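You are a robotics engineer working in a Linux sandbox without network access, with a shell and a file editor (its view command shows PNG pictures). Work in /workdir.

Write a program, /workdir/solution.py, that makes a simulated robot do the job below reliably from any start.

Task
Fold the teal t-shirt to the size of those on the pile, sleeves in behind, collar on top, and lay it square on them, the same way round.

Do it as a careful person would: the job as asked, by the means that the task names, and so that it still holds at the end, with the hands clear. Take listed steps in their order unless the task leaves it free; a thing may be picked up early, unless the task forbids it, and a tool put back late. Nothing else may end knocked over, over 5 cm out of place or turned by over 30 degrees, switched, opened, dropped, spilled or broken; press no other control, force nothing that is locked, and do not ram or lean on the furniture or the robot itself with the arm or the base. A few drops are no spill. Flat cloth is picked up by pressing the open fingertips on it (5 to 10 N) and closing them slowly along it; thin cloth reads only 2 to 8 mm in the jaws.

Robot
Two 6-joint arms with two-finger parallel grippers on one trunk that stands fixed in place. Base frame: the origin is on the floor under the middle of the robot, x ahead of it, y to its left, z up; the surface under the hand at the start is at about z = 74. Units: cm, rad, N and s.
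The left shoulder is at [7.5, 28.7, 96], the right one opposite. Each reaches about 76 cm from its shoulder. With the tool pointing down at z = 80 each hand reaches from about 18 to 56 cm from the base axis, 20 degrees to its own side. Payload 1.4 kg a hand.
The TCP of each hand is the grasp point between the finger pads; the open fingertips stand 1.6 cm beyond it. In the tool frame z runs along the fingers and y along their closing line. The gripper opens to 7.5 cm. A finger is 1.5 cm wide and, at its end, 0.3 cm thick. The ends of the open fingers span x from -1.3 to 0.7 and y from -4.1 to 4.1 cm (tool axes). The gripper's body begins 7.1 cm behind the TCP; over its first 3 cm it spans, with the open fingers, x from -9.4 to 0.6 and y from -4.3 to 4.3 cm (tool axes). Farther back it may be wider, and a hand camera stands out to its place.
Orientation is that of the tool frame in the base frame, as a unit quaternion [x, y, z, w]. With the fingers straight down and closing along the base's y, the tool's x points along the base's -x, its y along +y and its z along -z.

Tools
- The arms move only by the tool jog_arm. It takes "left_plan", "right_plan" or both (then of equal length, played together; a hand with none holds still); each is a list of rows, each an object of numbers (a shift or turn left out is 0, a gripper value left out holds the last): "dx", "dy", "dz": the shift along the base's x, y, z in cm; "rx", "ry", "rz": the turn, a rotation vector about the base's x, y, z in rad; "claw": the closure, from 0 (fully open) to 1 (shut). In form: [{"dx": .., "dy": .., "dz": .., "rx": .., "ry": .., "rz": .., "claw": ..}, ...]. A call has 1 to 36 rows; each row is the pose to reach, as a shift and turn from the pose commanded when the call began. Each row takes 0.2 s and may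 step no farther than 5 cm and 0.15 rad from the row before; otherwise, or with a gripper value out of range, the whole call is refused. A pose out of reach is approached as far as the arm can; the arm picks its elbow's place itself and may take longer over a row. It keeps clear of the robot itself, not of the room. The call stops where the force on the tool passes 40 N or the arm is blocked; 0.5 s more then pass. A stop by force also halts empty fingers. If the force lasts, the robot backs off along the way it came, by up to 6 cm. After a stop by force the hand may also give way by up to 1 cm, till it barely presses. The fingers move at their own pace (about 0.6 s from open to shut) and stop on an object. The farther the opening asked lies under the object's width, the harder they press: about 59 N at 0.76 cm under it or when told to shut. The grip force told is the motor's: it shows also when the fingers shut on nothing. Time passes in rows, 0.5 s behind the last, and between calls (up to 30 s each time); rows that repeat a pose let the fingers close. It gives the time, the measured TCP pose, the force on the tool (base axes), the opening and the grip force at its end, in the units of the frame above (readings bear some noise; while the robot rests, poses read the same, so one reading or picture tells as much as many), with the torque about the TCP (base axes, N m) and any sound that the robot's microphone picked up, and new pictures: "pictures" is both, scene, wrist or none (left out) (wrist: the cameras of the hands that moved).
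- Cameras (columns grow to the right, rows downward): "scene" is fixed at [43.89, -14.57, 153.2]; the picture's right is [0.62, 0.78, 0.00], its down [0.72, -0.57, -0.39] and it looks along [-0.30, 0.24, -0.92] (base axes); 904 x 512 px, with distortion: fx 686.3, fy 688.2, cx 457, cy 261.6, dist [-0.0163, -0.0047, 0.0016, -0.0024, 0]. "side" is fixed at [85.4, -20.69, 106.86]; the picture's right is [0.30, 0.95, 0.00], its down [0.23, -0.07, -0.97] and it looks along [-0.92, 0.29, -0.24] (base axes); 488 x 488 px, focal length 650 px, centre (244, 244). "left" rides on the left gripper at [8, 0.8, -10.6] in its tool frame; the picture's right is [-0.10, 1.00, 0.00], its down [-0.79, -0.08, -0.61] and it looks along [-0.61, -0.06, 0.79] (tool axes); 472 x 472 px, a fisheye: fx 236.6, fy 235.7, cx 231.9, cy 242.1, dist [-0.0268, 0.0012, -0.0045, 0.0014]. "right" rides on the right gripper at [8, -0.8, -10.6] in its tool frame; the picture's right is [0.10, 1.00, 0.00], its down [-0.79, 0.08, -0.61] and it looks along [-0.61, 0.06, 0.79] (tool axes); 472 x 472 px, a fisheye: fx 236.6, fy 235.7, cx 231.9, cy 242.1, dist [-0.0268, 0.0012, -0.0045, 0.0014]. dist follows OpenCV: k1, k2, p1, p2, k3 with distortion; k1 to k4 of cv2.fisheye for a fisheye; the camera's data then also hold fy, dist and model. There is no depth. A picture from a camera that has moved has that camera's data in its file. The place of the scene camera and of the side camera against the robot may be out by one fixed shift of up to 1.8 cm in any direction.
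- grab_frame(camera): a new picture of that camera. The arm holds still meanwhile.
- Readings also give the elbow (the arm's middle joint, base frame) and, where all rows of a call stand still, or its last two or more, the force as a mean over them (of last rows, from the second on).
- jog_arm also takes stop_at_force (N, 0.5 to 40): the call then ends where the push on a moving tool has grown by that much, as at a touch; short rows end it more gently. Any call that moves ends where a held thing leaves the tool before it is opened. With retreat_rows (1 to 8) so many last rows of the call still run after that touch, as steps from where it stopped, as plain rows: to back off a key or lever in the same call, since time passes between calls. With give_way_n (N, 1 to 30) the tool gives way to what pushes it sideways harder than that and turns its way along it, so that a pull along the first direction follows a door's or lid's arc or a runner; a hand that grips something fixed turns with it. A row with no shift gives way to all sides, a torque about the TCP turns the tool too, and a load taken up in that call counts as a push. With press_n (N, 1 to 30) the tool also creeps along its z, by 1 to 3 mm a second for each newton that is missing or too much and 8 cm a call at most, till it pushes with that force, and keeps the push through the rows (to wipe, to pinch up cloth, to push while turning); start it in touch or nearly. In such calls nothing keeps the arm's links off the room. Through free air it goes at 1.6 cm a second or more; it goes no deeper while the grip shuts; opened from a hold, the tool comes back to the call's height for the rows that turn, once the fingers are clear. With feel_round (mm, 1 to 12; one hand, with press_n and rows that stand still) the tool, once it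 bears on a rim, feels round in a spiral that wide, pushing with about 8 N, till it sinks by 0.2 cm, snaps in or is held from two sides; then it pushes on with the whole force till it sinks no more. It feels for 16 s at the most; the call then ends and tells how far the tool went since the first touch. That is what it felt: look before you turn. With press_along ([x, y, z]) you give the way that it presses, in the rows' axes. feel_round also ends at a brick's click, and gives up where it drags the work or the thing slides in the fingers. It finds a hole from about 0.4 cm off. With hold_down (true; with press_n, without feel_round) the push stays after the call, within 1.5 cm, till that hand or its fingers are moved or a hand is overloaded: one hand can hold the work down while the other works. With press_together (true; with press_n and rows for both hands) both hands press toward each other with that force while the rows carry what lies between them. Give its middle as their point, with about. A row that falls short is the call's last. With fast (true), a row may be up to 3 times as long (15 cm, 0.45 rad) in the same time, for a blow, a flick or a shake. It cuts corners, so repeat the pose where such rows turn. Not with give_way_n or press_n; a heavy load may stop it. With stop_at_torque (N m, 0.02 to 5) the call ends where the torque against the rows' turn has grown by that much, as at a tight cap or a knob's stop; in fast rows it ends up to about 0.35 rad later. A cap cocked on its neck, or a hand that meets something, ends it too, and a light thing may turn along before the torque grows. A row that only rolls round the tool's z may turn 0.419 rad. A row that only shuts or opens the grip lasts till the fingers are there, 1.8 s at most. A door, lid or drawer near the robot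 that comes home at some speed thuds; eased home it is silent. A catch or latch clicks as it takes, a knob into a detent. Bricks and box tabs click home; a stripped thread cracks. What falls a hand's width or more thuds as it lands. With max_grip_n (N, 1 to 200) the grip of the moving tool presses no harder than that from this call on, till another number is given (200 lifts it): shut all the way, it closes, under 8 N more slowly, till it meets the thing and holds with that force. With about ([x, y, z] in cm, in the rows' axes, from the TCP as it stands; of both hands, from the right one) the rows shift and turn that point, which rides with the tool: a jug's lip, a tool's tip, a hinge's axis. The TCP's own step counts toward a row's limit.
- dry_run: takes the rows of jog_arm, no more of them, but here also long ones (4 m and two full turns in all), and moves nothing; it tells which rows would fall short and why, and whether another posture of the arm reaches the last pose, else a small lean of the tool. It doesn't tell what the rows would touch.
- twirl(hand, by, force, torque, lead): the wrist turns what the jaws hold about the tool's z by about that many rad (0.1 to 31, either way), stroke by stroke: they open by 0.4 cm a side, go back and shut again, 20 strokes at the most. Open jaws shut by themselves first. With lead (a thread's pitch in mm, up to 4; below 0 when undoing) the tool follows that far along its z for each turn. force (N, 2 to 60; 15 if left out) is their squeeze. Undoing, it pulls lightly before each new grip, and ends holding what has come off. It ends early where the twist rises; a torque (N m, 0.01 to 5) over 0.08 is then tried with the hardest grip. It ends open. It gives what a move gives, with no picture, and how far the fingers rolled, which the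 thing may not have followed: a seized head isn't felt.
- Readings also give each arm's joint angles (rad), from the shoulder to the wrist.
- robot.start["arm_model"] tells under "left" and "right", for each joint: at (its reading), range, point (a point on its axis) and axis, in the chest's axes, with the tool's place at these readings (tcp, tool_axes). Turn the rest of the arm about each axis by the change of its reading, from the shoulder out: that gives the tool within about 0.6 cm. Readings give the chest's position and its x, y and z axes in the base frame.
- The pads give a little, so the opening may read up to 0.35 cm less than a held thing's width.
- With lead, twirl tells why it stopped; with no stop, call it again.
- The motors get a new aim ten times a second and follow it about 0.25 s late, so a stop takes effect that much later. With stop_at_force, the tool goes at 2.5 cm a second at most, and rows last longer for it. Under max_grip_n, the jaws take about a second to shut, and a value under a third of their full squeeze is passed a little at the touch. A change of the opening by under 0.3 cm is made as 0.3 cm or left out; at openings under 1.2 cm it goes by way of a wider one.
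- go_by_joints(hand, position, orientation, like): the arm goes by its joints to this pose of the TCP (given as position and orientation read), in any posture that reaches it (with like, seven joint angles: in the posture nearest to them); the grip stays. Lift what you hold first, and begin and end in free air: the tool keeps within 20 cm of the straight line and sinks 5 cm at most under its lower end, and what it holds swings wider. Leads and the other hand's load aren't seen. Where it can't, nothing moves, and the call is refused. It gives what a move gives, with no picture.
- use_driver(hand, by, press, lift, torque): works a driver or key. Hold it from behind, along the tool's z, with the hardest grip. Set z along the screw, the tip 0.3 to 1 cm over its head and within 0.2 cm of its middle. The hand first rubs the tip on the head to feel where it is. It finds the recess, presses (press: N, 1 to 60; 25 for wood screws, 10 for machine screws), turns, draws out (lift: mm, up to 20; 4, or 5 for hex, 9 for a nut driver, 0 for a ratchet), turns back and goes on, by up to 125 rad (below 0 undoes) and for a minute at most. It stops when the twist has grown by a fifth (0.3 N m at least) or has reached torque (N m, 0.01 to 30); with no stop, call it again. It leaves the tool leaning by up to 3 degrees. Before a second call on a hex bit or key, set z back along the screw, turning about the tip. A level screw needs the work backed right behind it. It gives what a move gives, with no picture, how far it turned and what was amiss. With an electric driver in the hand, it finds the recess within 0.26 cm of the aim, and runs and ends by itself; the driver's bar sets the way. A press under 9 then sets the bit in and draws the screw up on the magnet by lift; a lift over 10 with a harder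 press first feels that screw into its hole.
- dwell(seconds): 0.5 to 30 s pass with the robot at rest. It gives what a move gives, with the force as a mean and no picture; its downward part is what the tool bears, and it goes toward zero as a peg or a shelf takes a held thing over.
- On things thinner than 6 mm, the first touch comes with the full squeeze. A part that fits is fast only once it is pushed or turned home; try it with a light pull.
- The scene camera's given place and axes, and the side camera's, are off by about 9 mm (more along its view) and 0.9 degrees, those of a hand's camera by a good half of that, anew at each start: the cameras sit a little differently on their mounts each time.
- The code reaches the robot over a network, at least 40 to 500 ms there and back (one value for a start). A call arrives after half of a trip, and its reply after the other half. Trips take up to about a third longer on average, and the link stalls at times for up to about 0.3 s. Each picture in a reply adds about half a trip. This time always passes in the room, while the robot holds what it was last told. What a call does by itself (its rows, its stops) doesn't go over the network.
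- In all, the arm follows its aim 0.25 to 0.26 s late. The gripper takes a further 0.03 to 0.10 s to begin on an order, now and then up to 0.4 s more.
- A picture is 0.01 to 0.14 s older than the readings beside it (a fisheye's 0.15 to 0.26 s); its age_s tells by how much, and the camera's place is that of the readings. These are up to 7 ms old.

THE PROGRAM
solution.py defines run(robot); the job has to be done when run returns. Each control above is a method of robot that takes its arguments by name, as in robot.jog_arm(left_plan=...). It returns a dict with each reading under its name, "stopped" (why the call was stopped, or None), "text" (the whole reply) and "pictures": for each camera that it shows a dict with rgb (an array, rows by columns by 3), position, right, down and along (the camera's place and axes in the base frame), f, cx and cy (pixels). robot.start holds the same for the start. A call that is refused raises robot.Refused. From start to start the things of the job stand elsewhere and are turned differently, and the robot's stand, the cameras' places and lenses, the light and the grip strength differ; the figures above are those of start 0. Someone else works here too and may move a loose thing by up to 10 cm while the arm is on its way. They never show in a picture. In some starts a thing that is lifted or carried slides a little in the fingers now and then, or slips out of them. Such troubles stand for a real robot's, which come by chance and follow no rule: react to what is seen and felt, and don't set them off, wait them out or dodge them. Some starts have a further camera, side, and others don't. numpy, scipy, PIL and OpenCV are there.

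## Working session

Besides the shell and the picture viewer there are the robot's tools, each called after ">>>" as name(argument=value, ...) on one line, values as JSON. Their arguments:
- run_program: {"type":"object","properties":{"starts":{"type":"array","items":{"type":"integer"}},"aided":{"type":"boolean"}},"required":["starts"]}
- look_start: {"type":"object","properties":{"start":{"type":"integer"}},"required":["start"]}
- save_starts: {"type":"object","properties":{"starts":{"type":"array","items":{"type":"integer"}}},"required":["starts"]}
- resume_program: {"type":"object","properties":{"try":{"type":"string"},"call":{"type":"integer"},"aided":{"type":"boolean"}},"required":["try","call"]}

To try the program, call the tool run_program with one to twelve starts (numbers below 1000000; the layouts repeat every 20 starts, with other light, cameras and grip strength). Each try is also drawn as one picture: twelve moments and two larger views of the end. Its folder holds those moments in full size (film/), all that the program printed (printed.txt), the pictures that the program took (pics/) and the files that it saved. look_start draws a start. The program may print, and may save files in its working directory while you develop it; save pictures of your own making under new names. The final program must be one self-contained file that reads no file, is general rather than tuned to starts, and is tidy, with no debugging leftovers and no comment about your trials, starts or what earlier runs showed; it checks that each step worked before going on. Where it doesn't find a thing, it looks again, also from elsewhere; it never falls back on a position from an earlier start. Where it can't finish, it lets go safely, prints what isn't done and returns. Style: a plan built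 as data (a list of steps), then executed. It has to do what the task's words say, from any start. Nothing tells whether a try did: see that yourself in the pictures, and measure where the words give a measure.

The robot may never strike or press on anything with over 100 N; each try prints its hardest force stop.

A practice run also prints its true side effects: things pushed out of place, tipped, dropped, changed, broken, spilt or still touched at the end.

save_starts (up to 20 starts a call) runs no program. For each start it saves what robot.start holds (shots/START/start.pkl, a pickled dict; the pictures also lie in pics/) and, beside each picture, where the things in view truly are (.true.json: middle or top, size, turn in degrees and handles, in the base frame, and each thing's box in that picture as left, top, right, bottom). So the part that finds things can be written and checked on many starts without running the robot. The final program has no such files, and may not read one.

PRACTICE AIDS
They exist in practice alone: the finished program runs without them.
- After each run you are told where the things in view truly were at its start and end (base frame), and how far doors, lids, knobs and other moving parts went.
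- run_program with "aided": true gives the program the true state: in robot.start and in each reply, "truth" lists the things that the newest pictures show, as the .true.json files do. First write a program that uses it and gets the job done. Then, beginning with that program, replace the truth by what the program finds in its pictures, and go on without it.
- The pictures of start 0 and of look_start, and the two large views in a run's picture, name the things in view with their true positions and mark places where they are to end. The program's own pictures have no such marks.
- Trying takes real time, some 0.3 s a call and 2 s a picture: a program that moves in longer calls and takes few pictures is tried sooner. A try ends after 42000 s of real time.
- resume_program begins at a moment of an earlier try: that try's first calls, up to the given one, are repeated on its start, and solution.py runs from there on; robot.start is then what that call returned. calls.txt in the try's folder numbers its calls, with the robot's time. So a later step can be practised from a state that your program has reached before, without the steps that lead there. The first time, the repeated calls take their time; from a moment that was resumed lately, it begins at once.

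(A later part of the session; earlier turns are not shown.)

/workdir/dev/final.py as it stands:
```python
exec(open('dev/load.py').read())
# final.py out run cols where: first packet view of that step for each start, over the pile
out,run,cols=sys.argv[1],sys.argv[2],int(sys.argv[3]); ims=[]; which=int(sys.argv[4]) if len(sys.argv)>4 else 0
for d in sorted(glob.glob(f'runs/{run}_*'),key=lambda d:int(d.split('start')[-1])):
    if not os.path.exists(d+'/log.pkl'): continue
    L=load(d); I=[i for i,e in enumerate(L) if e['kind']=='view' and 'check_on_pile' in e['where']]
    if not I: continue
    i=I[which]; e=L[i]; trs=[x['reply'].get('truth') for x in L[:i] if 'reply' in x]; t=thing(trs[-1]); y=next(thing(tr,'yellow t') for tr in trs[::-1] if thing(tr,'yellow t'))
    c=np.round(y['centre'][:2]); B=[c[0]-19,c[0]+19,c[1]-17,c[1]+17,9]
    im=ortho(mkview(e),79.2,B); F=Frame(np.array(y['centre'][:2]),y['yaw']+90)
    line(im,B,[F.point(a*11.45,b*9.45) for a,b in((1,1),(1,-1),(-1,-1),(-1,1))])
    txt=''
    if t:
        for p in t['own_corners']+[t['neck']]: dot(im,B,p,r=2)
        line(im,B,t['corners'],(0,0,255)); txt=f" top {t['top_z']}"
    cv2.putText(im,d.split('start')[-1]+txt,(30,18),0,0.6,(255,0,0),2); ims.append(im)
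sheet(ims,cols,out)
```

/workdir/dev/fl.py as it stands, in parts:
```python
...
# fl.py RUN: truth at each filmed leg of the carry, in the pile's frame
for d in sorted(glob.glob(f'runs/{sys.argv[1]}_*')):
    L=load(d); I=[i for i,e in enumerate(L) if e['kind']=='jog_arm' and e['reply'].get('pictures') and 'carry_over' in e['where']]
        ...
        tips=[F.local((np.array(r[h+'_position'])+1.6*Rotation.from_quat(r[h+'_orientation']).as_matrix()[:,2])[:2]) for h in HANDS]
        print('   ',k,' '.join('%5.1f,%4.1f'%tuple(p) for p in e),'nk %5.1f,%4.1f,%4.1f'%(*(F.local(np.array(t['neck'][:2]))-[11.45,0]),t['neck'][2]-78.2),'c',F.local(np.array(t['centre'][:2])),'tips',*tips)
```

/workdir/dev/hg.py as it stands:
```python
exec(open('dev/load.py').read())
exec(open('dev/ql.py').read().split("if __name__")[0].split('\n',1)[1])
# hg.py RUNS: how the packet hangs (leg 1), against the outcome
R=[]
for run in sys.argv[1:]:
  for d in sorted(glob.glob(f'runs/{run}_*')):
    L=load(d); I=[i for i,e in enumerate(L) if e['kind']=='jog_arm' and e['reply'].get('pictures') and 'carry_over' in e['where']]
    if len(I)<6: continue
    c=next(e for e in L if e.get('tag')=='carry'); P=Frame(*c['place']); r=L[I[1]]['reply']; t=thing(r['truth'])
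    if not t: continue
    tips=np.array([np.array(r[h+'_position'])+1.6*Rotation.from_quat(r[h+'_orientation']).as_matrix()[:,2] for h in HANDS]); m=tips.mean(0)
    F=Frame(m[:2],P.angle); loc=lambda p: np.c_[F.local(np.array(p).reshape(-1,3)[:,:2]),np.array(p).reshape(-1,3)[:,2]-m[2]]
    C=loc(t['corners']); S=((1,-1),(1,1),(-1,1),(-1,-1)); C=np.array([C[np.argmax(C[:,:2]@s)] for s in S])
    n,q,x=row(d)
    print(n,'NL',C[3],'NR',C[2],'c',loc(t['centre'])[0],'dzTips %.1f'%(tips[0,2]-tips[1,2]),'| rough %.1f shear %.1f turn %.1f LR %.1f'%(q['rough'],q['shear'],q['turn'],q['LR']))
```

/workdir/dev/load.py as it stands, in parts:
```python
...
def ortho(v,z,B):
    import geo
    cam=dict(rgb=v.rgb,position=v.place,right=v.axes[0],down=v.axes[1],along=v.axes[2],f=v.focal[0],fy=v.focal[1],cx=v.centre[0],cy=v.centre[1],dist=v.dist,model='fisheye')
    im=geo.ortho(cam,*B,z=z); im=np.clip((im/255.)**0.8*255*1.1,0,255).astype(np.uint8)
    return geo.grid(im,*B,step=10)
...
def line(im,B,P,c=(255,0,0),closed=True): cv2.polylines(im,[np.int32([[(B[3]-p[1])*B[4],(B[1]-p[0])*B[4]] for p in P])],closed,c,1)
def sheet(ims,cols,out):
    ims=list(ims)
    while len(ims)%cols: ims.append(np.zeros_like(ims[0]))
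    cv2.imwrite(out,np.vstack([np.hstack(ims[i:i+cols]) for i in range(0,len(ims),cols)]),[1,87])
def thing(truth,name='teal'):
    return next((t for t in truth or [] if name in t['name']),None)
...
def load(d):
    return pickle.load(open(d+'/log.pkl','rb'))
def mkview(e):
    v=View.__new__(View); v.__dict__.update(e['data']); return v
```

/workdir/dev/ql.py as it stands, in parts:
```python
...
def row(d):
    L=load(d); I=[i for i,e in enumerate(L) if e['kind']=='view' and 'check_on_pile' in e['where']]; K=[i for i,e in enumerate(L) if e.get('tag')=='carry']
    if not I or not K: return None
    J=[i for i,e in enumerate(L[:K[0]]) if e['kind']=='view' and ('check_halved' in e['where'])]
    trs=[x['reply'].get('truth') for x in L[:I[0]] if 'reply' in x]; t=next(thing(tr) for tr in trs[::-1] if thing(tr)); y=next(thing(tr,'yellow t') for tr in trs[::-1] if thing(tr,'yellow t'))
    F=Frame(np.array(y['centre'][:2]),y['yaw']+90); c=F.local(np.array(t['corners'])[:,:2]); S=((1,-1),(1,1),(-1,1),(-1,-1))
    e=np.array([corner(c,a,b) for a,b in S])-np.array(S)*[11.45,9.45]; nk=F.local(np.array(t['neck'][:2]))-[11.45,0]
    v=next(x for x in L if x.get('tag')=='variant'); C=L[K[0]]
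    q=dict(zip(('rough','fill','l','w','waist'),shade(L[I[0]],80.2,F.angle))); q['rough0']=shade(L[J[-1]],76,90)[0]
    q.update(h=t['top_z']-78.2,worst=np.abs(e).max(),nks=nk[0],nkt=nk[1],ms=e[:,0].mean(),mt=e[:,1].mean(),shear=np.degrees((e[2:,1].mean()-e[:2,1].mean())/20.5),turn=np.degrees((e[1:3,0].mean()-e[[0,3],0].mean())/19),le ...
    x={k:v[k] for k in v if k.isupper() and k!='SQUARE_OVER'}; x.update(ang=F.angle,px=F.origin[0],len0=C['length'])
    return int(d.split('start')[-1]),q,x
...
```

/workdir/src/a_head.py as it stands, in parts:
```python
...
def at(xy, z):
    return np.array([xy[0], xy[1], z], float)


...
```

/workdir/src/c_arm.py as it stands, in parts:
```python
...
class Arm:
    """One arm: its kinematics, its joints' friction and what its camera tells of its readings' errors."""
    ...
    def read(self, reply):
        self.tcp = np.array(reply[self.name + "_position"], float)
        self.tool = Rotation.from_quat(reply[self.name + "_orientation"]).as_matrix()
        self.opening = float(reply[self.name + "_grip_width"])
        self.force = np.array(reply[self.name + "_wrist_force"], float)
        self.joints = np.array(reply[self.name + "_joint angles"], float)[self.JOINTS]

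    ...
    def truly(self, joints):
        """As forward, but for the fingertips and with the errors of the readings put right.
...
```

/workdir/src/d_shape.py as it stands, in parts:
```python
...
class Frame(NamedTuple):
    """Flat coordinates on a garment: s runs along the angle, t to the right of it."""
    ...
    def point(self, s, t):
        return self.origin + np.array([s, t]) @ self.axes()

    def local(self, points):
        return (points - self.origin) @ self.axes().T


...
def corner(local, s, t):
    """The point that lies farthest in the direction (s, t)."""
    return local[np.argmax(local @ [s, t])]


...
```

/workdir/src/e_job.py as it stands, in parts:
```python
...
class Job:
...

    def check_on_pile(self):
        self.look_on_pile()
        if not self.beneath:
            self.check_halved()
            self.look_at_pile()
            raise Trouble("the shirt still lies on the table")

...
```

```bash
cd /workdir; python dev/final.py view/g.jpg 037 4; python dev/ql.py 037; python dev/hg.py 037; python dev/p18.py 037 | cut -c1-200; for d in runs/037_*; do echo $d $(grep -h "# chosen" $d/log.txt | tail -3 | cut -c20-90 | tr '\n' ' ') $(grep "# held" $d/log.txt | tail -1); done
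```

```text
      rough  fill     l     w waist rough     h worst   nks   nkt    ms    mt shear  turn   len    wf    LR | LEFT_ LEFT_ HUNG_ RIGHT TENSI   ang    px  len0
6480    2.3  0.96  20.6  19.2   1.2   2.8   3.7   1.6  -0.0  -0.0   0.4  -0.3   2.4   2.0  20.6  19.2  -0.9 | -82.3  32.2   0.3  -0.0   2.8  23.0  44.8  22.8
6504    2.9  0.94  20.8  19.9   1.8   4.1   4.5   2.9  -1.0   0.4  -0.5   0.3   1.6  -3.0  19.5  20.4   0.5 | -77.7  35.2   0.9  -0.2   2.1   3.0  37.2  23.1
6525    3.9  0.94  21.2  18.7   2.0   3.9   4.8   2.4  -1.1   0.3  -0.6  -0.6  -2.0  -1.3  19.7  20.0  -0.1 | -87.0  39.8   0.4   0.1   1.9  -2.0  36.0  23.3
6546    2.4  0.96  21.1  20.2   0.9   4.2   3.8   1.6  -0.9   1.2  -0.4   0.4   1.4  -1.2  20.7  20.1  -0.4 | -68.3  26.2   0.2  -0.7   2.4  20.0  42.9  23.2
6569    3.9  0.96  20.5  20.2   2.0   3.8   4.4   1.9  -0.6   0.8   0.1   0.3   1.2   1.8  20.3  19.9  -1.7 | -73.0  30.8   0.6  -0.4   3.1  23.0  45.1  23.0
6590    2.5  0.95  20.8  19.9   1.3   2.5   4.3   1.8  -0.2   1.9   0.3   0.2  -0.2  -1.2  20.9  18.3  -1.3 | -101.0  24.8   0.3  -0.3   2.2  21.0  40.8  23.2
6615    2.7  0.96  20.6  19.8   0.7   4.1   3.8   2.7  -0.6  -0.7  -0.2  -1.2  -3.7  -5.0  19.8  20.5  -2.0 | -63.7  29.2   0.7  -0.5   2.9   8.0  40.0  23.0
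6637    3.1  0.93  20.9  18.9   2.7   2.8   4.8   1.7  -0.2   1.1   0.3   0.2   0.5  -0.6  20.5  18.3  -0.4 | -96.3  27.8   0.8  -0.1   2.7  12.0  37.2  23.6
6651    2.5  0.95  21.6  19.8   1.0   3.7   4.0   2.3  -0.6   0.2  -0.6   0.1   0.9   2.1  20.2  20.5  -0.1 | -59.0  33.8   0.6  -0.8   2.0  23.0  45.2  23.5
6674    3.7  0.95  21.1  19.5   1.4   3.3   4.1   2.6  -0.2  -1.2  -0.2  -1.4  -0.8  -4.4  19.8  20.9  -1.8 | -105.7  38.2   0.8  -0.5   2.6  20.0  40.8  23.2
6696   22.2  0.87  24.6  18.9   6.7   3.8   5.3   2.7  -0.5   1.4  -0.2   0.9   4.0   5.5  21.1  18.9   4.0 | -91.7  41.2   0.5  -0.6   2.3   5.0  36.5  23.0
6719    3.7  0.95  20.6  20.4   1.6   4.7   4.2   2.1  -0.6  -1.6   0.4  -0.4   4.4   3.0  20.3  20.6  -0.5 | -54.3  36.8   0.5  -0.2   3.0  20.0  41.7  22.8
mean    4.7   0.9  21.2  19.6   1.9   3.6   4.3   2.2  -0.5   0.3  -0.1  -0.1   0.8  -0.2  20.3  19.8  -0.4
sd      5.3   0.0   1.1   0.6   1.5   0.6   0.5   0.4   0.3   1.0   0.4   0.7   2.2   3.0   0.5   0.9   1.5
LEFT_         0.4         0.6         0.7  -0.4        -0.4  -0.4                                 0.5      
LEFT_   0.5  -0.5   0.5  -0.4   0.5   0.4   0.5   0.6        -0.4                                 0.4   0.5
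HUNG_                                             0.6        -0.4                    -0.4  -0.6            
RIGHT              -0.4  -0.4                                                                              
TENSI                     0.4                           0.4  -0.4   0.7                                -0.4
ang    -0.4   0.5         0.6  -0.4        -0.6  -0.6   0.6         0.5                     0.4        -0.5
px     -0.4   0.6  -0.4   0.6  -0.5        -0.7  -0.5                                                  -0.5
len0                                                          0.4  -0.4        -0.4                        
6480 NL [-8.  -7.1 -9.8] NR [-7.8 10.7 -4.5] c [-2.5  0.3 -3.1] dzTips 1.1 | rough 2.3 shear 2.4 turn 2.0 LR -0.9
6504 NL [ -6.8  -7.1 -10.1] NR [-4.9 12.1 -6.1] c [-1.8  0.5 -3.6] dzTips 2.0 | rough 2.9 shear 1.6 turn -3.0 LR 0.5
6525 NL [-8.9 -5.1 -8.9] NR [-7.4 12.4 -3.3] c [-3.4  1.8 -1.8] dzTips -0.4 | rough 3.9 shear -2.0 turn -1.3 LR -0.1
6546 NL [-6.8 -8.2 -6.6] NR [-6.6 12.6 -6. ] c [-2.8  0.6 -3.1] dzTips 0.3 | rough 2.4 shear 1.4 turn -1.2 LR -0.4
6569 NL [-8.  -6.6 -9.4] NR [-8.1 12.8 -5.3] c [-3.4  1.5 -2.4] dzTips -1.0 | rough 3.9 shear 1.2 turn 1.8 LR -1.7
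6590 NL [-8.6 -7.3 -7.7] NR [-8.9 10.9 -4.3] c [-3.2  0.6 -2.2] dzTips 0.1 | rough 2.5 shear -0.2 turn -1.2 LR -1.3
6615 NL [-8.2 -7.5 -8.6] NR [-6.9 12.1 -7.9] c [-3.5  0.9 -3.1] dzTips -0.9 | rough 2.7 shear -3.7 turn -5.0 LR -2.0
6637 NL [-7.9 -7.2 -9.8] NR [-7.1 11.2 -7.1] c [-2.7  0.5 -3.5] dzTips 2.0 | rough 3.1 shear 0.5 turn -0.6 LR -0.4
6651 NL [ -7.5  -7.5 -10.6] NR [-7.5 10.9 -7. ] c [-2.3  0.3 -3.6] dzTips 0.8 | rough 2.5 shear 0.9 turn 2.1 LR -0.1
6674 NL [ -6.1 -10.1  -8. ] NR [-7.4  9.4 -8. ] c [-1.9 -0.8 -3.9] dzTips 2.4 | rough 3.7 shear -0.8 turn -4.4 LR -1.8
6696 NL [-4.4 -7.  -3.4] NR [-6.4 10.2 -6.7] c [-1.6  0.7 -5.9] dzTips 0.9 | rough 22.2 shear 4.0 turn 5.5 LR 4.0
6719 NL [-8.8 -6.3 -8.4] NR [-7.5 12.5 -3.8] c [-3.1  1.1 -2.5] dzTips 0.5 | rough 3.7 shear 4.4 turn 3.0 LR -0.5
['run', 'n', 'hand', 'hemIn', 'topIn', 'down', 'open', 'z', 'roll', 'F', 'yaw', 'dOut', 'dS', 'zShut', 'slipz', 'w', 'drop', 'flap']
left 12 
 [  2.1   2.    2.3   7.    0.5   0.4  12.  -19.4  -0.9  -0.1   0.6  -0.7   8.1   0.6   4.5] 
 [0.4 0.3 0.6 0.4 0.1 0.4 2.  0.4 0.2 0.3 0.1 0.3 1.  4.4 0.5]
  drop [  37 6696] [  1.2   2.    2.6   7.5   0.5   0.3  10.7 -19.   -1.   -0.1   0.7  -0.2   7.1  15.    4.3]
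  corr w {'hemIn': 0.1, 'topIn': 0.4, 'down': 0.1, 'open': 0.1, 'z': -0.6, 'roll': -0.2, 'F': -0.2, 'yaw': 0.4, 'dOut': 0.3, 'dS': 0.6, 'zShut': -0.5, 'slipz': -0.1, 'w': 1.0, 'drop': -0.3, 'flap': -0
right 12 
 [ 1.5  2.3  1.6  6.1  0.6  4.8  9.5 15.  -1.3  0.3  0.8  0.1  8.6  0.6  5.1] 
 [0.6 0.5 0.5 1.  0.1 0.3 1.  0.5 0.4 0.3 0.1 0.1 0.9 0.5 1.3]
  corr w {'hemIn': 0.2, 'topIn': 0.4, 'down': 0.6, 'open': 0.6, 'z': -0.6, 'roll': -0.2, 'F': 0.4, 'yaw': -0.3, 'dOut': -0.6, 'dS': 0.1, 'zShut': -0.6, 'slipz': 0.2, 'w': 1.0, 'drop': -0.2, 'flap': 0.
runs/037_start6480 ': [4]} ': [0, 0, 0, [-160, 28], [-15, 24]]} ': [4]} # held {'widths': {'left': 0.9, 'right': 0.9}}
runs/037_start6504 ': [4]} ': [0, 0, 1, [-160, 28], [-15, 24]]} ': [4]} # held {'widths': {'left': 0.87, 'right': 0.76}}
runs/037_start6525 ': [0, [-70, 20], [72, 24]]} ': [0, 0, 0, [-160, 28], [-15, 24]]} # held {'widths': {'left': 0.75, 'right': 0.84}}
runs/037_start6546 ': [4]} ': [0, 0, 0, [-160, 28], [-15, 24]]} ': [4]} # held {'widths': {'left': 0.85, 'right': 0.78}}
runs/037_start6569 ': [4]} ': [0, 0, 0, [-160, 28], [-15, 24]]} ': [4]} # held {'widths': {'left': 0.83, 'right': 0.91}}
runs/037_start6590 ': [0, 0, 0, [-160, 28], [-15, 24]]} ': [4]} ': [4]} # held {'widths': {'left': 0.69, 'right': 0.82}}
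runs/037_start6615 ': [4]} ': [0, 0, 0, [-160, 28], [-15, 24]]} ': [4]} # held {'widths': {'left': 0.74, 'right': 0.85}}
runs/037_start6637 ': [4]} ': [0, 0, 0, [-160, 28], [-15, 24]]} ': [4]} # held {'widths': {'left': 0.7, 'right': 1.0}}
runs/037_start6651 ': [4]} ': [0, 0, 0, [-160, 28], [-15, 24]]} ': [4]} # held {'widths': {'left': 0.73, 'right': 0.92}}
runs/037_start6674 ': [4]} ': [0, 0, 0, [-160, 28], [-15, 24]]} ': [4]} # held {'widths': {'left': 1.06, 'right': 0.68}}
runs/037_start6696 ': [4]} ': [0, 0, 0, [-160, 28], [-15, 24]]} ': [4]} # held {'widths': {'left': 0.71, 'right': 0.84}}
runs/037_start6719 ': [4]} ': [0, 0, 0, [-160, 28], [-15, 24]]} ': [4]} # held {'widths': {'left': 0.86, 'right': 1.01}}
```

View /workdir/view/g.jpg

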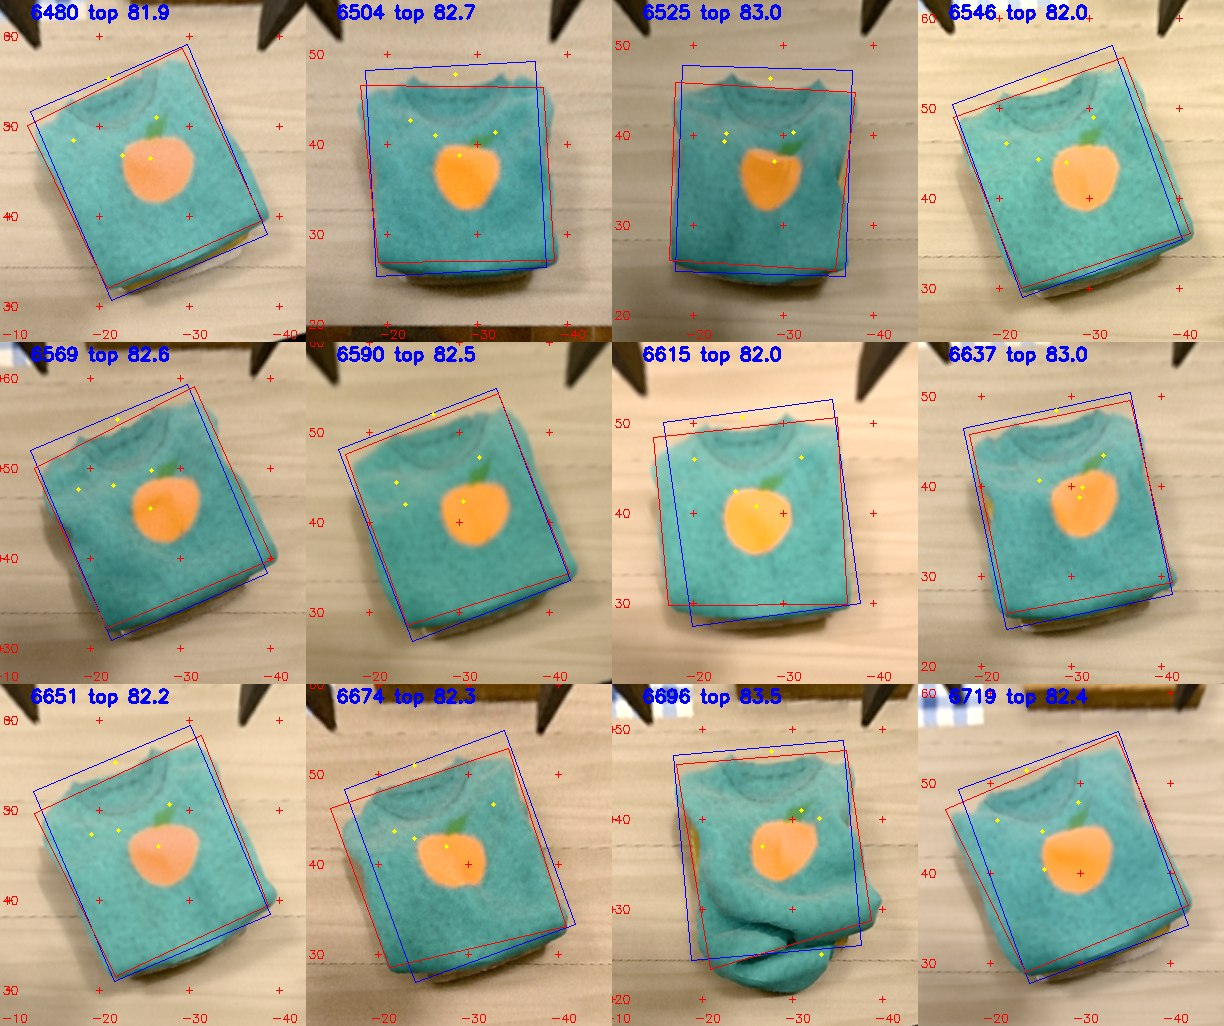

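```bash
cd /workdir; grep -E "# (half|drift|halved|collar|carry|slip|held|strip|flat)" runs/037_start6696/log.txt | cut -c1-420; cat > dev/p19.py <<'E'
exec(open('dev/load.py').read())
# p19.py RUNS: budget of the left pinch's margin on the hem
R=[]
for run in sys.argv[1:]:
  for d in sorted(glob.glob(f'runs/{run}_*'),key=lambda d:int(d.split('start')[-1])):
    L=load(d); K=[i for i,e in enumerate(L) if e.get('tag')=='held' and 'carry' in e['where']]; H=[i for i,e in enumerate(L) if e.get('tag')=='half']
    D=[e for e in L if e.get('tag')=='drift']
    if not K or not H or not D: continue
    k=K[0]; ic=max(i for i,e in enumerate(L[:k]) if e.get('tag')=='carry'); c=L[ic]
    tr=lambda i: next(thing(x['reply'].get('truth')) for x in L[:i][::-1] if 'reply' in x and thing(x['reply'].get('truth')))
    t0,t1=tr(H[0]),tr(ic)
    F0=Frame(np.array(t0['centre'][:2]),90); cs=F0.local(np.array(t0['corners'])[:,:2]); own0=F0.local(np.array(t0['own_corners'])[:2,:2])
    hn,hf=corner(cs,1,-1),corner(cs,1,1); a=own0[0,1]-hn[1]
    box=Frame(np.array(c['box'][0]),c['box'][1]); own=box.local(np.array(t1['own_corners'])[:2,:2]); hem=Frame(np.array(D[-1]['hem'][0]),D[-1]['hem'][1]); w=L[H[-1]]['width']
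    sp=np.array(c['spots']['left']); true_edge=box.point(sp[0],own[0,1]-a)
    est_err=hem.local(true_edge)[1]+w/2       # + : the hem's edge lies farther in than taken
    planned=sp[1]-(own[0,1]-a)
    J=[e for e in L[ic:k] if e['kind']=='jog_arm' and 'pinch' in e['where']]; arm=Arm('left',pickle.load(open('shots/4/start.pkl','rb'))); arm.errors=[e for e in L[:k] if e['kind']=='view' and e['name']=='left'][-1]['errors']
    slip=[e for e in L[ic:k] if e.get('tag')=='slip' and e['name']=='left'][-1]
    tip=arm.truly(np.array(J[-2]['reply']['left_joint angles'])[arm.JOINTS])[0]+at(slip['slip'],0)
    R.append([int(d[-4:]),est_err,planned,box.local(tip[:2])[1]-sp[1],D[-1]['drift'],D[-1]['count'],c['openings']['left'],a,slip['slip'][0],slip['doubt']*10,box.angle-hem.angle,own[0,0]-sp[0],own[1,0]-own[0,0]])
R=np.array(R); print('n est_err planned hand drift count open flap slipx doubt dangle down hemskew')
for r in R[-24:]: print(int(r[0]),' '.join('%5.1f'%v for v in r[1:]))
print(R.mean(0)[1:],R.std(0)[1:]); print(np.corrcoef(R.T)[1,1:])
E
python dev/p19.py 034 035 036 037
```

```text
  # slip {'name': 'left', 'slip': [-0.5, -0.6, -0.02], 'doubt': 0.0, 'goal': [37.03, 17.73, 74.2]}
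  # slip {'name': 'right', 'slip': [-0.44, 0.31, -0.07], 'doubt': 0.0, 'goal': [24.13, -16.46, 74.2]}
  # held {'widths': {'left': 0.31, 'right': 0.28}}
  # flat {'frame': [[25.16, -17.18], 90.69], 'hem': [39.88, 24.75], 'cuff': [9.01, 27.7], 'collar': 14.84}
  # slip {'name': 'left', 'slip': [-0.22, -0.58, -0.01], 'doubt': 0.0, 'goal': [49.42, 22.99, 74.2]}
  # slip {'name': 'right', 'slip': [-0.07, -0.03, -0.03], 'doubt': 0.05, 'goal': [52.75, -7.83, 74.2]}
  # held {'widths': {'left': 0.31, 'right': 0.25}}
  # strip {'length': 43.75, 'widths': [19.5, 19.0, 19.25, 19.25, 18.5]}
  # half {'width': 18.25, 'frame': [[26.0, -17.25], 90.0], 'spots': {'left': [3.35, 0.55], 'right': [2.1, 17.2]}, 'hem': 42.88, 'drag': 17.62, 'land': 22.52}
  # slip {'name': 'left', 'slip': [-0.08, 0.04, -0.02], 'doubt': 0.0, 'goal': [26.55, -13.9, 74.3]}
  # slip {'name': 'right', 'slip': [-0.01, 0.9, 0.06], 'doubt': 0.0, 'goal': [43.2, -15.15, 74.3]}
  # held {'widths': {'left': 0.31, 'right': 0.28}}
  # drift {'drift': -0.25, 'count': 16, 'end': -0.75, 'hem': [[34.88, 8.0], 90.0]}
  # halved {'length': 22.25, 'width': 20.75}
  # collar {'ends': [13.0, 13.0, 12.25, 12.5, 12.75, 12.75, 14.5, 16.5]}
  # halved {'length': 23.0, 'width': 21.0}
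  # collar {'ends': [16.0, 16.0, 16.5, 16.75, 15.75, 15.5, 15.25, 16.25]}
  # carry {'place': [[40.66, -26.5], -3.74], 'hang': 15.4, 'openings': {'left': 7.5, 'right': 5.28}, 'box': [[34.0, 1.75], 90.0], 'length': 23.0, 'width': 21.0, 'spots': {'left': [4.0, -6.0], 'right': [3.8, 8.01]}, 'pile': [[36.39, -27.11], 4.31]}
  # slip {'name': 'left', 'slip': [0.14, -0.42, -0.16], 'doubt': 0.05, 'goal': [28.0, 5.75, 74.6]}
  # slip {'name': 'right', 'slip': [0.28, 0.71, 0.04], 'doubt': 0.0, 'goal': [42.01, 5.55, 74.6]}
  # held {'widths': {'left': 0.71, 'right': 0.84}}
n est_err planned hand drift count open flap slipx doubt dangle down hemskew
6243  -0.4   2.9  -0.3  -0.5  16.0   7.5   4.5   0.1   0.7  -2.0   2.4  -1.1
6267  -0.2   2.3  -0.3  -0.6  16.0   6.0   4.4   0.5   0.4  -2.3   2.7  -1.0
6291  -0.1   2.3  -0.1  -0.5  16.0   7.5   4.8   0.4   0.8  -1.8   2.0  -0.6
6313  -0.5   2.5  -0.3   0.5  20.0   6.4   5.1  -0.3   0.1  -3.1   0.5   1.1
6334   0.2   1.8  -0.0  -0.5  16.0   7.0   4.4   0.8   0.3   2.2   2.4  -1.7
6356  -0.1   2.5  -0.0   0.2  16.0   7.5   4.9  -0.1   0.6   1.6   2.8  -1.5
6378   0.4   1.9  -0.0   0.0  21.0   6.3   4.6   0.3   0.3   2.2   1.9  -1.3
6399   0.1   1.8   0.2   0.4  16.0   6.7   4.2   0.3   0.1   1.6   2.5  -0.8
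6401   0.2   1.4   0.1  -0.2  16.0   6.6   4.7   0.8   0.1  -1.0   1.8  -1.3
6422   0.2   2.0   0.0  -0.5  16.0   7.5   5.7   0.7   0.6  -2.0   2.5  -0.5
6448   0.2   1.7  -0.2  -0.8  16.0   4.7   5.6   0.5   1.1  -2.6   1.0  -0.4
6472   0.4   1.3   0.1   0.4  16.0   5.0   4.5   0.3   0.1   1.1   2.5  -0.8
6480  -0.2   2.4  -0.2  -1.6  16.0   6.6   4.3   0.4   0.7  -1.4   2.4  -0.8
6504   0.3   2.0  -0.1  -1.0  16.0   7.5   4.4   0.5   0.1  -0.9   2.5  -1.5
6525  -0.1   2.4   0.1  -0.7  16.0   7.4   5.4   0.5   0.3   2.1   1.9  -0.1
6546  -0.1   2.3  -0.0   0.4  16.0   6.7   4.4   0.0   0.2  -0.4   2.3  -0.7
6569  -0.1   2.3   0.1   0.0  16.0   6.3   3.5   0.4   0.3   2.5   2.8  -1.8
6590   0.3   1.9   0.0   0.3  16.0   6.6   4.4  -0.0   0.0   3.1   2.2  -0.6
6615  -0.0   2.3   0.2  -0.1  16.0   7.0   4.3   0.1   0.3  -1.3   3.2  -1.0
6637   0.6   1.7  -0.1  -1.1  18.0   6.8   5.5   0.7   0.5  -2.7   1.1   0.5
6651  -0.3   2.6  -0.1  -0.1  16.0   7.1   4.4   0.3   0.1  -1.5   2.3  -0.7
6674   0.2   2.1  -0.2  -0.2  16.0   7.5   4.5   0.4   0.5   0.3   1.9  -1.2
6696   0.8   1.5  -0.3  -0.2  16.0   7.5   4.3   0.1   0.5   0.0   2.6  -1.9
6719  -0.0   2.3  -0.1   0.9  16.0   7.3   4.6   0.5   0.0   3.6   2.8  -0.5
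[ 0.1  2.2 -0.1 -0.2 16.2  7.1  4.7  0.4  0.4 -0.7  2.  -0.8] [0.3 0.4 0.1 0.5 0.9 0.6 0.5 0.3 0.3 2.3 0.6 0.6]
[ 1.  -0.9  0.3 -0.2 -0.  -0.1 -0.   0.5  0.1  0.1  0.1 -0.2]
```

```bash
cd /workdir; for d in runs/037_*; do echo ${d: -4} $(grep -c "# collar" $d/log.txt) $(grep "# placed" $d/log.txt | head -1 | cut -c12-150) $(grep "# back" $d/log.txt | cut -c9-); done; cat > dev/end.py <<'E'
exec(open('dev/load.py').read())
# end.py RUN: the last look at the shirt on the pile, and how it has moved on the pile since it was laid
ims=[]; S=((1,-1),(1,1),(-1,1),(-1,-1))
def state(L,i):
    trs=[x['reply'].get('truth') for x in L[:i] if 'reply' in x]; t=next(thing(tr) for tr in trs[::-1] if thing(tr)); y=next(thing(tr,'yellow t') for tr in trs[::-1] if thing(tr,'yellow t'))
    F=Frame(np.array(y['centre'][:2]),y['yaw']+90); c=F.local(np.array(t['corners'])[:,:2]); return F,t,np.array([corner(c,a,b) for a,b in S])
for d in sorted(glob.glob(f'runs/{sys.argv[1]}_*')):
    L=load(d); I=[i for i,e in enumerate(L) if e['kind']=='view']; P=[i for i in I if 'check_on_pile' in L[i]['where']]
    if not P: continue
    F0,_,c0=state(L,P[0]); F,t,c=state(L,I[-1]); o=np.round(F.origin); B=[o[0]-17,o[0]+17,o[1]-17,o[1]+17,9]; im=ortho(mkview(L[I[-1]]),79.4,B)
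    line(im,B,[F.point(a*11.45,b*9.45) for a,b in S]); cv2.putText(im,d[-4:],(30,18),0,0.6,(255,0,0),2); ims.append(im)
    print(d[-4:],'moved',' '.join('%4.1f,%4.1f'%tuple(p) for p in c-c0),'top',t['top_z'],'open',t['lies_open'])
sheet(ims,4,'view/g.jpg')
E
python dev/end.py 037
```

```text
6480 2 {'beneath': [[0.09, -0.24], -3.0], 'overhang': [[-0.45, 0.59], [-0.69, 1.21]], 'ways': [[0.96, -0.0], [0.04, 0.58]]} {'off': [0.4, 1.45], 'turn': 0.75}
6504 2 {'beneath': [[0.42, -0.2], 0.0], 'overhang': [[-0.37, 0.66], [-1.22, 1.07]], 'ways': [[0.85, -0.0], [1.03, 0.0]]} {'off': [-0.11, 0.45], 'turn': 3.38}
6525 2 {'beneath': [[0.79, 0.21], 2.0], 'overhang': [[0.42, 0.65], [-1.3, 0.1]], 'ways': [[1.78, -0.0], [1.44, 0.0]]}
6546 2 {'beneath': [[0.76, -0.44], 0.0], 'overhang': [[0.35, 0.55], [-1.17, 1.43]], 'ways': [[0.66, -0.0], [1.58, 0.0]]} {'off': [-0.48, 1.09], 'turn': 2.88}
6569 2 {'beneath': [[0.3, -0.37], -1.0], 'overhang': [[-0.41, 0.6], [-0.98, 1.46]], 'ways': [[0.61, -0.73], [1.04, 0.0]]} {'off': [0.3, 1.32], 'turn': -1.01}
6590 2 {'beneath': [[0.43, -0.42], 4.0], 'overhang': [[0.03, 0.62], [-0.85, 0.93]], 'ways': [[0.61, -0.88], [1.53, 0.0]]} {'off': [0.05, 1.28], 'turn': -3.24}
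6615 2 {'beneath': [[0.56, 1.24], 3.0], 'overhang': [[-0.22, 2.06], [-1.26, -0.33]], 'ways': [[2.26, -0.0], [1.97, 0.0]]} {'off': [-0.19, 0.9], 'turn': 1.6}
6637 2 {'beneath': [[0.61, 0.2], 0.0], 'overhang': [[0.08, 0.54], [-1.15, 0.14]], 'ways': [[1.14, -0.0], [1.12, 0.89]]} {'off': [-0.69, 1.33], 'turn': 3.31}
6651 2 {'beneath': [[0.57, -0.23], -2.0], 'overhang': [[0.51, 0.78], [-0.66, 1.31]], 'ways': [[1.26, -0.0], [0.88, 0.0]]} {'off': [0.49, 1.44], 'turn': 5.21}
6674 2 {'beneath': [[0.82, 1.26], 0.0], 'overhang': [[0.43, 1.82], [-1.22, -0.69]], 'ways': [[2.22, -0.0], [1.54, 0.57]]} {'off': [0.55, 0.65], 'turn': 2.29}
6696 2 {'beneath': [[2.62, -1.02], -5.0], 'overhang': [[3.93, -0.76], [-1.44, 1.99]], 'ways': [[1.23, -0.59], [1.58, 0.0]]} {'off': [-0.45, 1.55], 'turn': 5.02}
6719 2 {'beneath': [[0.27, 0.78], -5.0], 'overhang': [[-0.3, 1.85], [-0.65, 0.92]], 'ways': [[0.71, -0.0], [0.08, 0.3]]} {'off': [-0.55, 0.76], 'turn': 1.29}
6480 moved  0.8, 1.3 -0.0, 0.3 -0.1,-0.1  0.1,-0.2 top 81.9 open 0.3
6504 moved  0.1, 0.0  0.1,-0.1  0.0,-0.1  0.2,-0.0 top 82.7 open 0.3
6525 moved  0.0, 0.0  0.0, 0.0  0.0, 0.0  0.0, 0.0 top 83.0 open 0.29
6546 moved  0.5, 0.7  0.2,-0.1  0.0,-0.0  0.1,-0.0 top 81.9 open 0.31
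6569 moved -0.1, 0.1  0.1,-0.1  0.1, 0.0  0.1,-0.1 top 82.5 open 0.31
6590 moved -0.0, 0.0  0.1, 0.1 -0.1, 0.0  0.0, 0.0 top 82.5 open 0.31
6615 moved  0.3, 0.3  0.1,-0.1 -0.0, 0.0 -0.1, 0.0 top 82.0 open 0.3
6637 moved  0.1, 0.0 -0.0, 0.0 -0.1, 0.0 -0.1,-0.0 top 82.9 open 0.29
6651 moved  0.4, 0.3  0.6,-0.4  0.1, 0.0  0.1,-0.1 top 82.1 open 0.32
6674 moved  0.1, 0.4 -0.0, 0.1  0.0,-0.0 -0.0, 0.2 top 82.3 open 0.31
6696 moved  0.0,-0.0 -0.0,-0.0 -0.1,-0.2  0.0,-0.1 top 83.5 open 0.32
6719 moved  0.4, 1.6 -0.1, 0.0 -0.0, 0.1 -0.1, 0.0 top 82.3 open 0.31
```

View /workdir/runs/037_start6719/film.png

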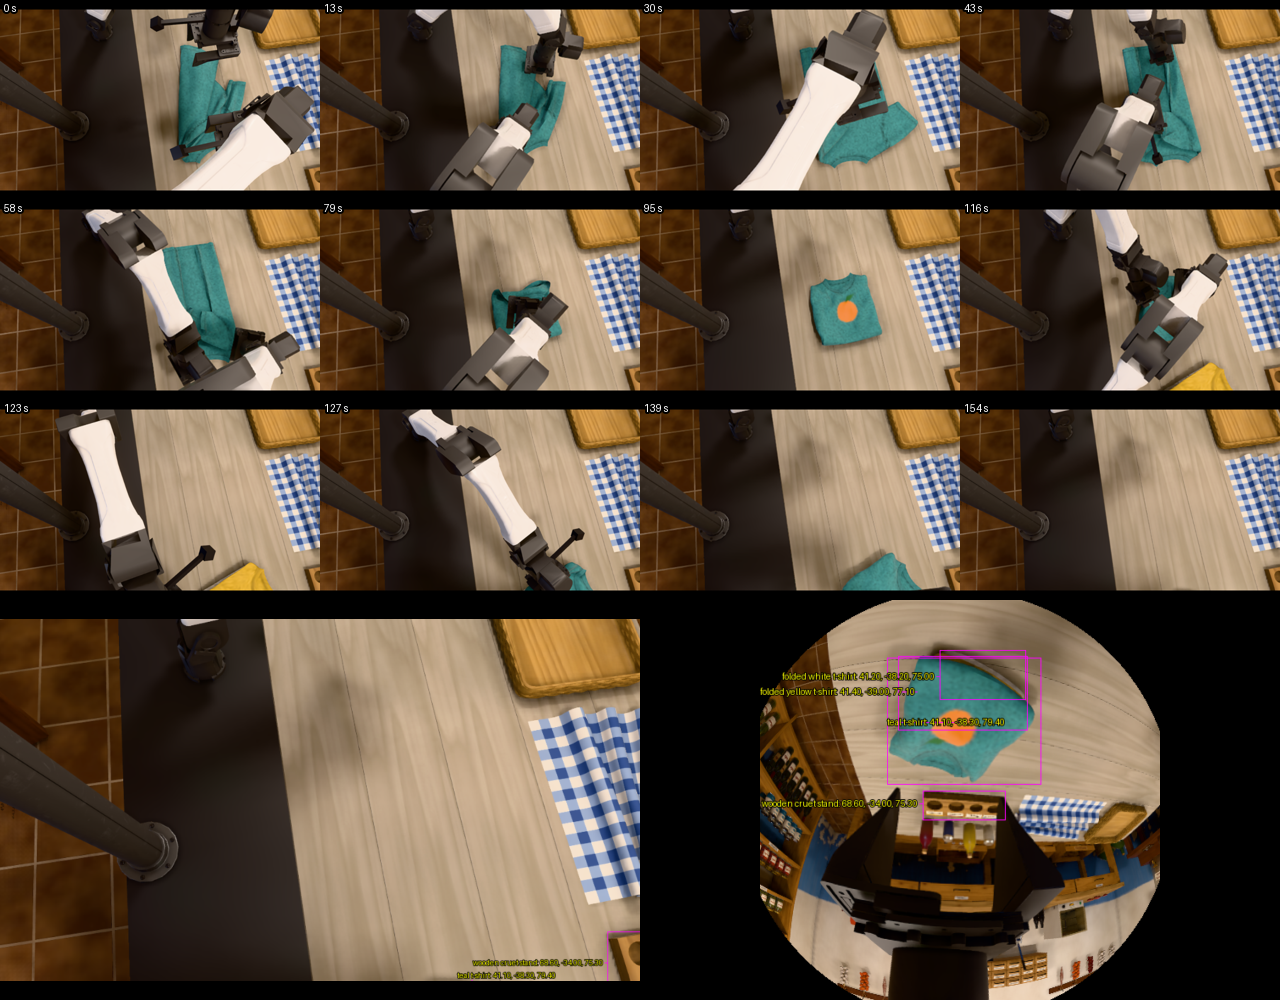

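View /workdir/view/g.jpg

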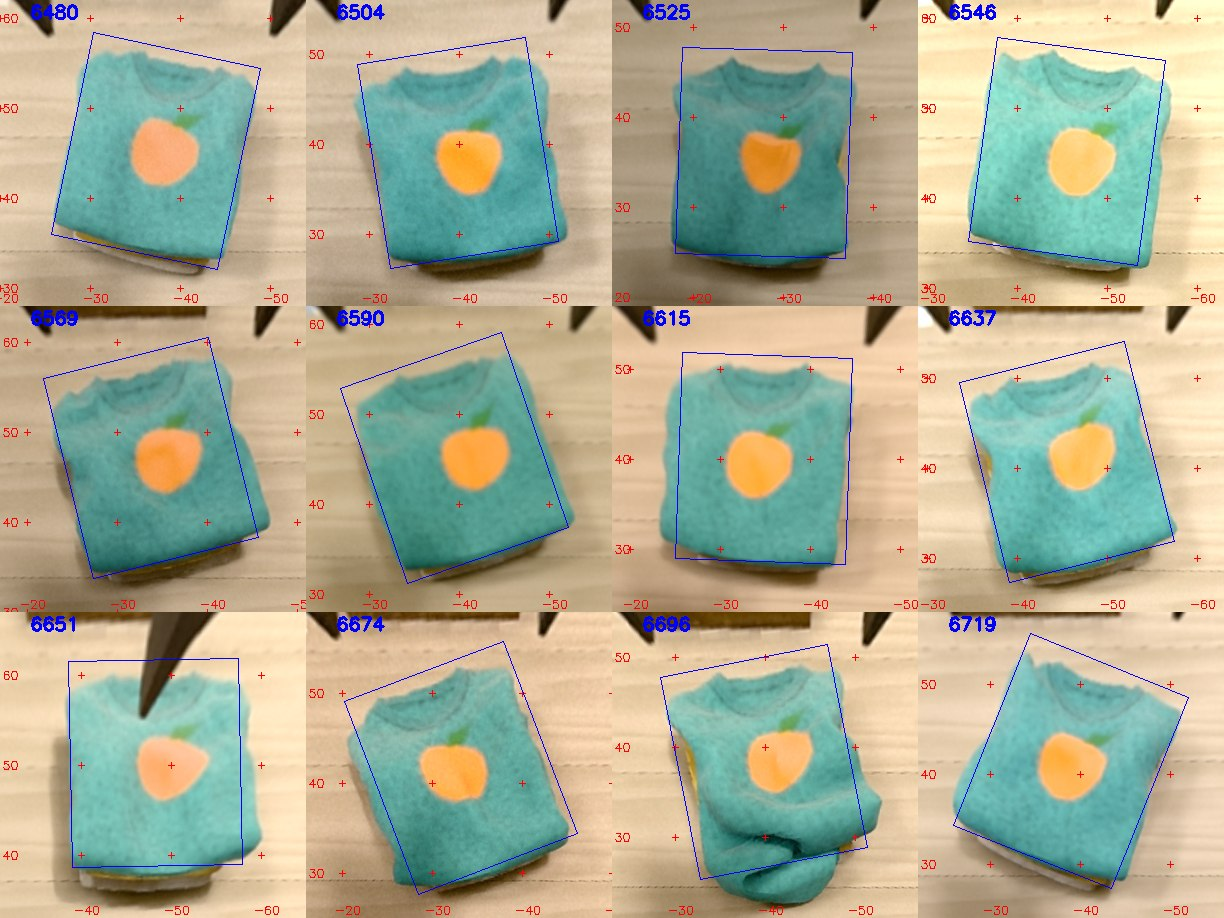

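```bash
cd /workdir; for d in runs/037_*; do echo ${d: -4} $(grep -E "# (halved|collar)" $d/log.txt | cut -c11-100| tr '\n' ' '); done; grep -c push_pile runs/037_*/log.txt | head -12; grep -E "# (push|handy)" runs/037_start6719/log.txt | cut -c1-200
```

```text
6480 {'length': 22.77, 'width': 19.97} {'ends': [15.51, 16.08, 16.64, 15.7, 15.29, 15.61, 16.68, 16.46]} {'ends': [15.51, 16.08, 16.64, 15.7, 15.29, 15.61, 16.68, 16.46]}
6504 {'length': 23.12, 'width': 21.01} {'ends': [15.64, 16.68, 16.69, 15.73, 15.28, 15.82, 16.6, 15.87]} {'ends': [15.64, 16.68, 16.69, 15.73, 15.28, 15.82, 16.6, 15.87]}
6525 {'length': 23.33, 'width': 20.04} {'ends': [15.78, 16.35, 17.16, 16.45, 15.56, 15.63, 16.2, 16.23]} {'ends': [15.78, 16.35, 17.16, 16.45, 15.56, 15.63, 16.2, 16.23]}
6546 {'length': 23.25, 'width': 20.5} {'ends': [15.75, 16.5, 17.0, 16.0, 15.5, 15.75, 17.0, 17.0]} {'ends': [15.75, 16.5, 17.0, 16.0, 15.5, 15.75, 17.0, 17.0]}
6569 {'length': 20.92, 'width': 21.05} {'ends': [13.04, 12.31, 11.42, 11.49, 12.57, 13.89, 14.21, 14.28]} {'length': 23.0, 'width': 21.0} {'ends': [15.5, 16.0, 16.75, 16.5, 15.5, 15.75, 16.5, 16.5]}
6590 {'length': 23.19, 'width': 20.6} {'ends': [15.44, 15.89, 16.86, 16.33, 15.55, 15.27, 15.71, 16.19]} {'ends': [15.44, 15.89, 16.86, 16.33, 15.55, 15.27, 15.71, 16.19]}
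6615 {'length': 22.96, 'width': 20.29} {'ends': [15.89, 16.5, 17.07, 16.15, 15.56, 15.66, 16.78, 16.8]} {'ends': [15.89, 16.5, 17.07, 16.15, 15.56, 15.66, 16.78, 16.8]}
6637 {'length': 23.61, 'width': 20.53} {'ends': [15.47, 16.38, 16.96, 16.09, 15.51, 15.67, 16.56, 16.61]} {'ends': [15.47, 16.38, 16.96, 16.09, 15.51, 15.67, 16.56, 16.61]}
6651 {'length': 23.53, 'width': 20.79} {'ends': [16.18, 16.78, 17.08, 16.18, 15.6, 15.95, 16.55, 16.08]} {'ends': [16.18, 16.78, 17.08, 16.18, 15.6, 15.95, 16.55, 16.08]}
6674 {'length': 23.25, 'width': 21.0} {'ends': [15.75, 16.75, 17.0, 15.75, 15.5, 15.75, 16.5, 16.25]} {'ends': [15.75, 16.75, 17.0, 15.75, 15.5, 15.75, 16.5, 16.25]}
6696 {'length': 22.25, 'width': 20.75} {'ends': [13.0, 13.0, 12.25, 12.5, 12.75, 12.75, 14.5, 16.5]} {'length': 23.0, 'width': 21.0} {'ends': [16.0, 16.0, 16.5, 16.75, 15.75, 15.5, 15.25, 16.25]}
6719 {'length': 20.5, 'width': 22.0} {'ends': [13.0, 11.5, 11.25, 11.25, 12.25, 13.0, 13.75, 14.0]} {'length': 22.77, 'width': 21.53} {'ends': [15.23, 16.09, 16.31, 15.7, 15.35, 15.69, 16.61, 16.03]}
runs/037_start6480/log.txt:9
runs/037_start6504/log.txt:6
runs/037_start6525/log.txt:0
runs/037_start6546/log.txt:6
runs/037_start6569/log.txt:6
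runs/037_start6590/log.txt:9
runs/037_start6615/log.txt:6
runs/037_start6637/log.txt:6
runs/037_start6651/log.txt:7
runs/037_start6674/log.txt:6
runs/037_start6696/log.txt:6
runs/037_start6719/log.txt:6
  # handy {'now': [[40.0, -39.42], -22.36], 'bad': 18.67, 'end': [[40.45, -28.43], 17.64], 'then': 0.0}
  # push {'start': [[40.0, -39.42], -22.36], 'end': [[40.45, -28.43], 17.64], 's': 5.71, 'openings': [7.5, 7.5, 7.5, 7.5, 7.5, 7.5, 7.5, 7.5, 7.5, 7.5]}
  # handy {'now': [[41.29, -29.41], 20.35], 'bad': 1.1, 'end': [[40.59, -27.53], 20.35], 'then': 0.0}
  # handy {'now': [[41.37, -29.41], 20.35], 'bad': 14.38, 'end': [[40.22, -39.34], -23.65], 'then': 0.36}
  # push {'start': [[41.37, -29.41], 20.35], 'end': [[40.22, -39.34], -23.65], 's': 6.2, 'openings': [7.5, 7.5, 7.5, 7.5, 7.5, 7.5, 7.5, 7.5, 7.5, 7.5]}
  # handy {'now': [[40.81, -38.95], -23.65], 'bad': 1.07, 'end': [[40.0, -40.78], -23.65], 'then': 1.49}
```

```bash
cd /workdir; python - <<'E'
exec(open('dev/load.py').read())
for d in sorted(glob.glob('runs/037_*')):
    L=load(d); tr=lambda i: next(thing(x['reply'].get('truth')) for x in L[:i][::-1] if 'reply' in x and thing(x['reply'].get('truth')))
    o=[]
    for tag,z in (('laid',74),('strip',74),('carry',74),('placed',78.2)):
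        i=next(i for i,e in enumerate(L) if e.get('tag')==tag); t=tr(i); o.append('%s top %.1f mid %.1f open %.2f'%(tag,t['top_z']-z,t['centre'][2]-z,t['lies_open']))
    print(d[-4:],' | '.join(o),np.array(t['corners'])[:,2]-78.2)
E
grep -n "SLIP_OUT\|DESCENT" src/e_job.py | head
```

```text
6480 laid top 3.9 mid 0.6 open 0.79 | strip top 3.5 mid 0.8 open 0.54 | carry top 3.6 mid 1.3 open 0.30 | placed top 3.7 mid 1.3 open 0.30 [ 2.4 -0.8  0.1  1.7]
6504 laid top 3.9 mid 0.6 open 0.79 | strip top 3.5 mid 0.8 open 0.56 | carry top 3.6 mid 1.2 open 0.33 | placed top 4.5 mid 1.3 open 0.30 [ 1.9 -0.2  0.6  0.5]
6525 laid top 3.0 mid 0.5 open 0.78 | strip top 3.6 mid 0.8 open 0.54 | carry top 3.7 mid 1.2 open 0.31 | placed top 4.8 mid 1.5 open 0.29 [0.3 0.3 0.8 3.2]
6546 laid top 3.1 mid 0.6 open 0.79 | strip top 4.7 mid 0.8 open 0.57 | carry top 3.7 mid 1.2 open 0.33 | placed top 3.8 mid 1.2 open 0.31 [1.3 0.  0.2 2.1]
6569 laid top 3.2 mid 0.5 open 0.82 | strip top 3.1 mid 0.7 open 0.55 | carry top 3.3 mid 1.2 open 0.32 | placed top 4.4 mid 1.3 open 0.31 [ 1.7 -0.5  0.1  0.2]
6590 laid top 3.5 mid 0.6 open 0.80 | strip top 3.2 mid 0.7 open 0.54 | carry top 4.0 mid 1.2 open 0.31 | placed top 4.3 mid 1.2 open 0.31 [2.7 0.  0.3 1.5]
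6615 laid top 3.9 mid 0.6 open 0.78 | strip top 3.2 mid 0.8 open 0.55 | carry top 3.7 mid 1.2 open 0.32 | placed top 3.8 mid 1.2 open 0.31 [ 1.2  0.3 -0.8  0.1]
6637 laid top 3.7 mid 0.6 open 0.79 | strip top 3.8 mid 0.8 open 0.53 | carry top 3.4 mid 1.1 open 0.33 | placed top 4.8 mid 1.5 open 0.29 [ 1.7 -0.8  0.3  1.3]
6651 laid top 3.3 mid 0.6 open 0.81 | strip top 3.7 mid 0.7 open 0.57 | carry top 4.0 mid 1.1 open 0.34 | placed top 4.0 mid 1.3 open 0.32 [ 1.2 -0.5 -0.4  1.1]
6674 laid top 3.2 mid 0.6 open 0.78 | strip top 3.2 mid 0.8 open 0.54 | carry top 4.0 mid 1.2 open 0.32 | placed top 4.1 mid 1.4 open 0.32 [ 0.8  0.2 -1.2  1.3]
6696 laid top 3.2 mid 0.5 open 0.79 | strip top 3.3 mid 0.8 open 0.54 | carry top 4.8 mid 1.2 open 0.31 | placed top 5.3 mid 1.5 open 0.32 [ 0.6  0.3  0.5 -1.1]
6719 laid top 3.2 mid 0.5 open 0.80 | strip top 3.0 mid 0.7 open 0.57 | carry top 4.0 mid 1.2 open 0.33 | placed top 4.2 mid 1.3 open 0.32 [0.7 0.3 0.6 1.6]
22:DESCENT = [(2.5, 0), (1.5, 0), (0.8, 0), (0.3, 0), (-0.1, 0), (-0.1, 0.33), (-0.1, 0.67), (-0.1, 1)]
45:SLIP_OUT = [(0.6, 2.2, 0), (0.9, 3.2, 0), (1.2, 4.2, 0.5), (1.2, 4.5, 9)]
192:        self.hands.move({name: [goal.moved(z * UP, force=-part * PRESS * UP) for z, part in DESCENT]
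489:                                      for on, out, z in SLIP_OUT]
```

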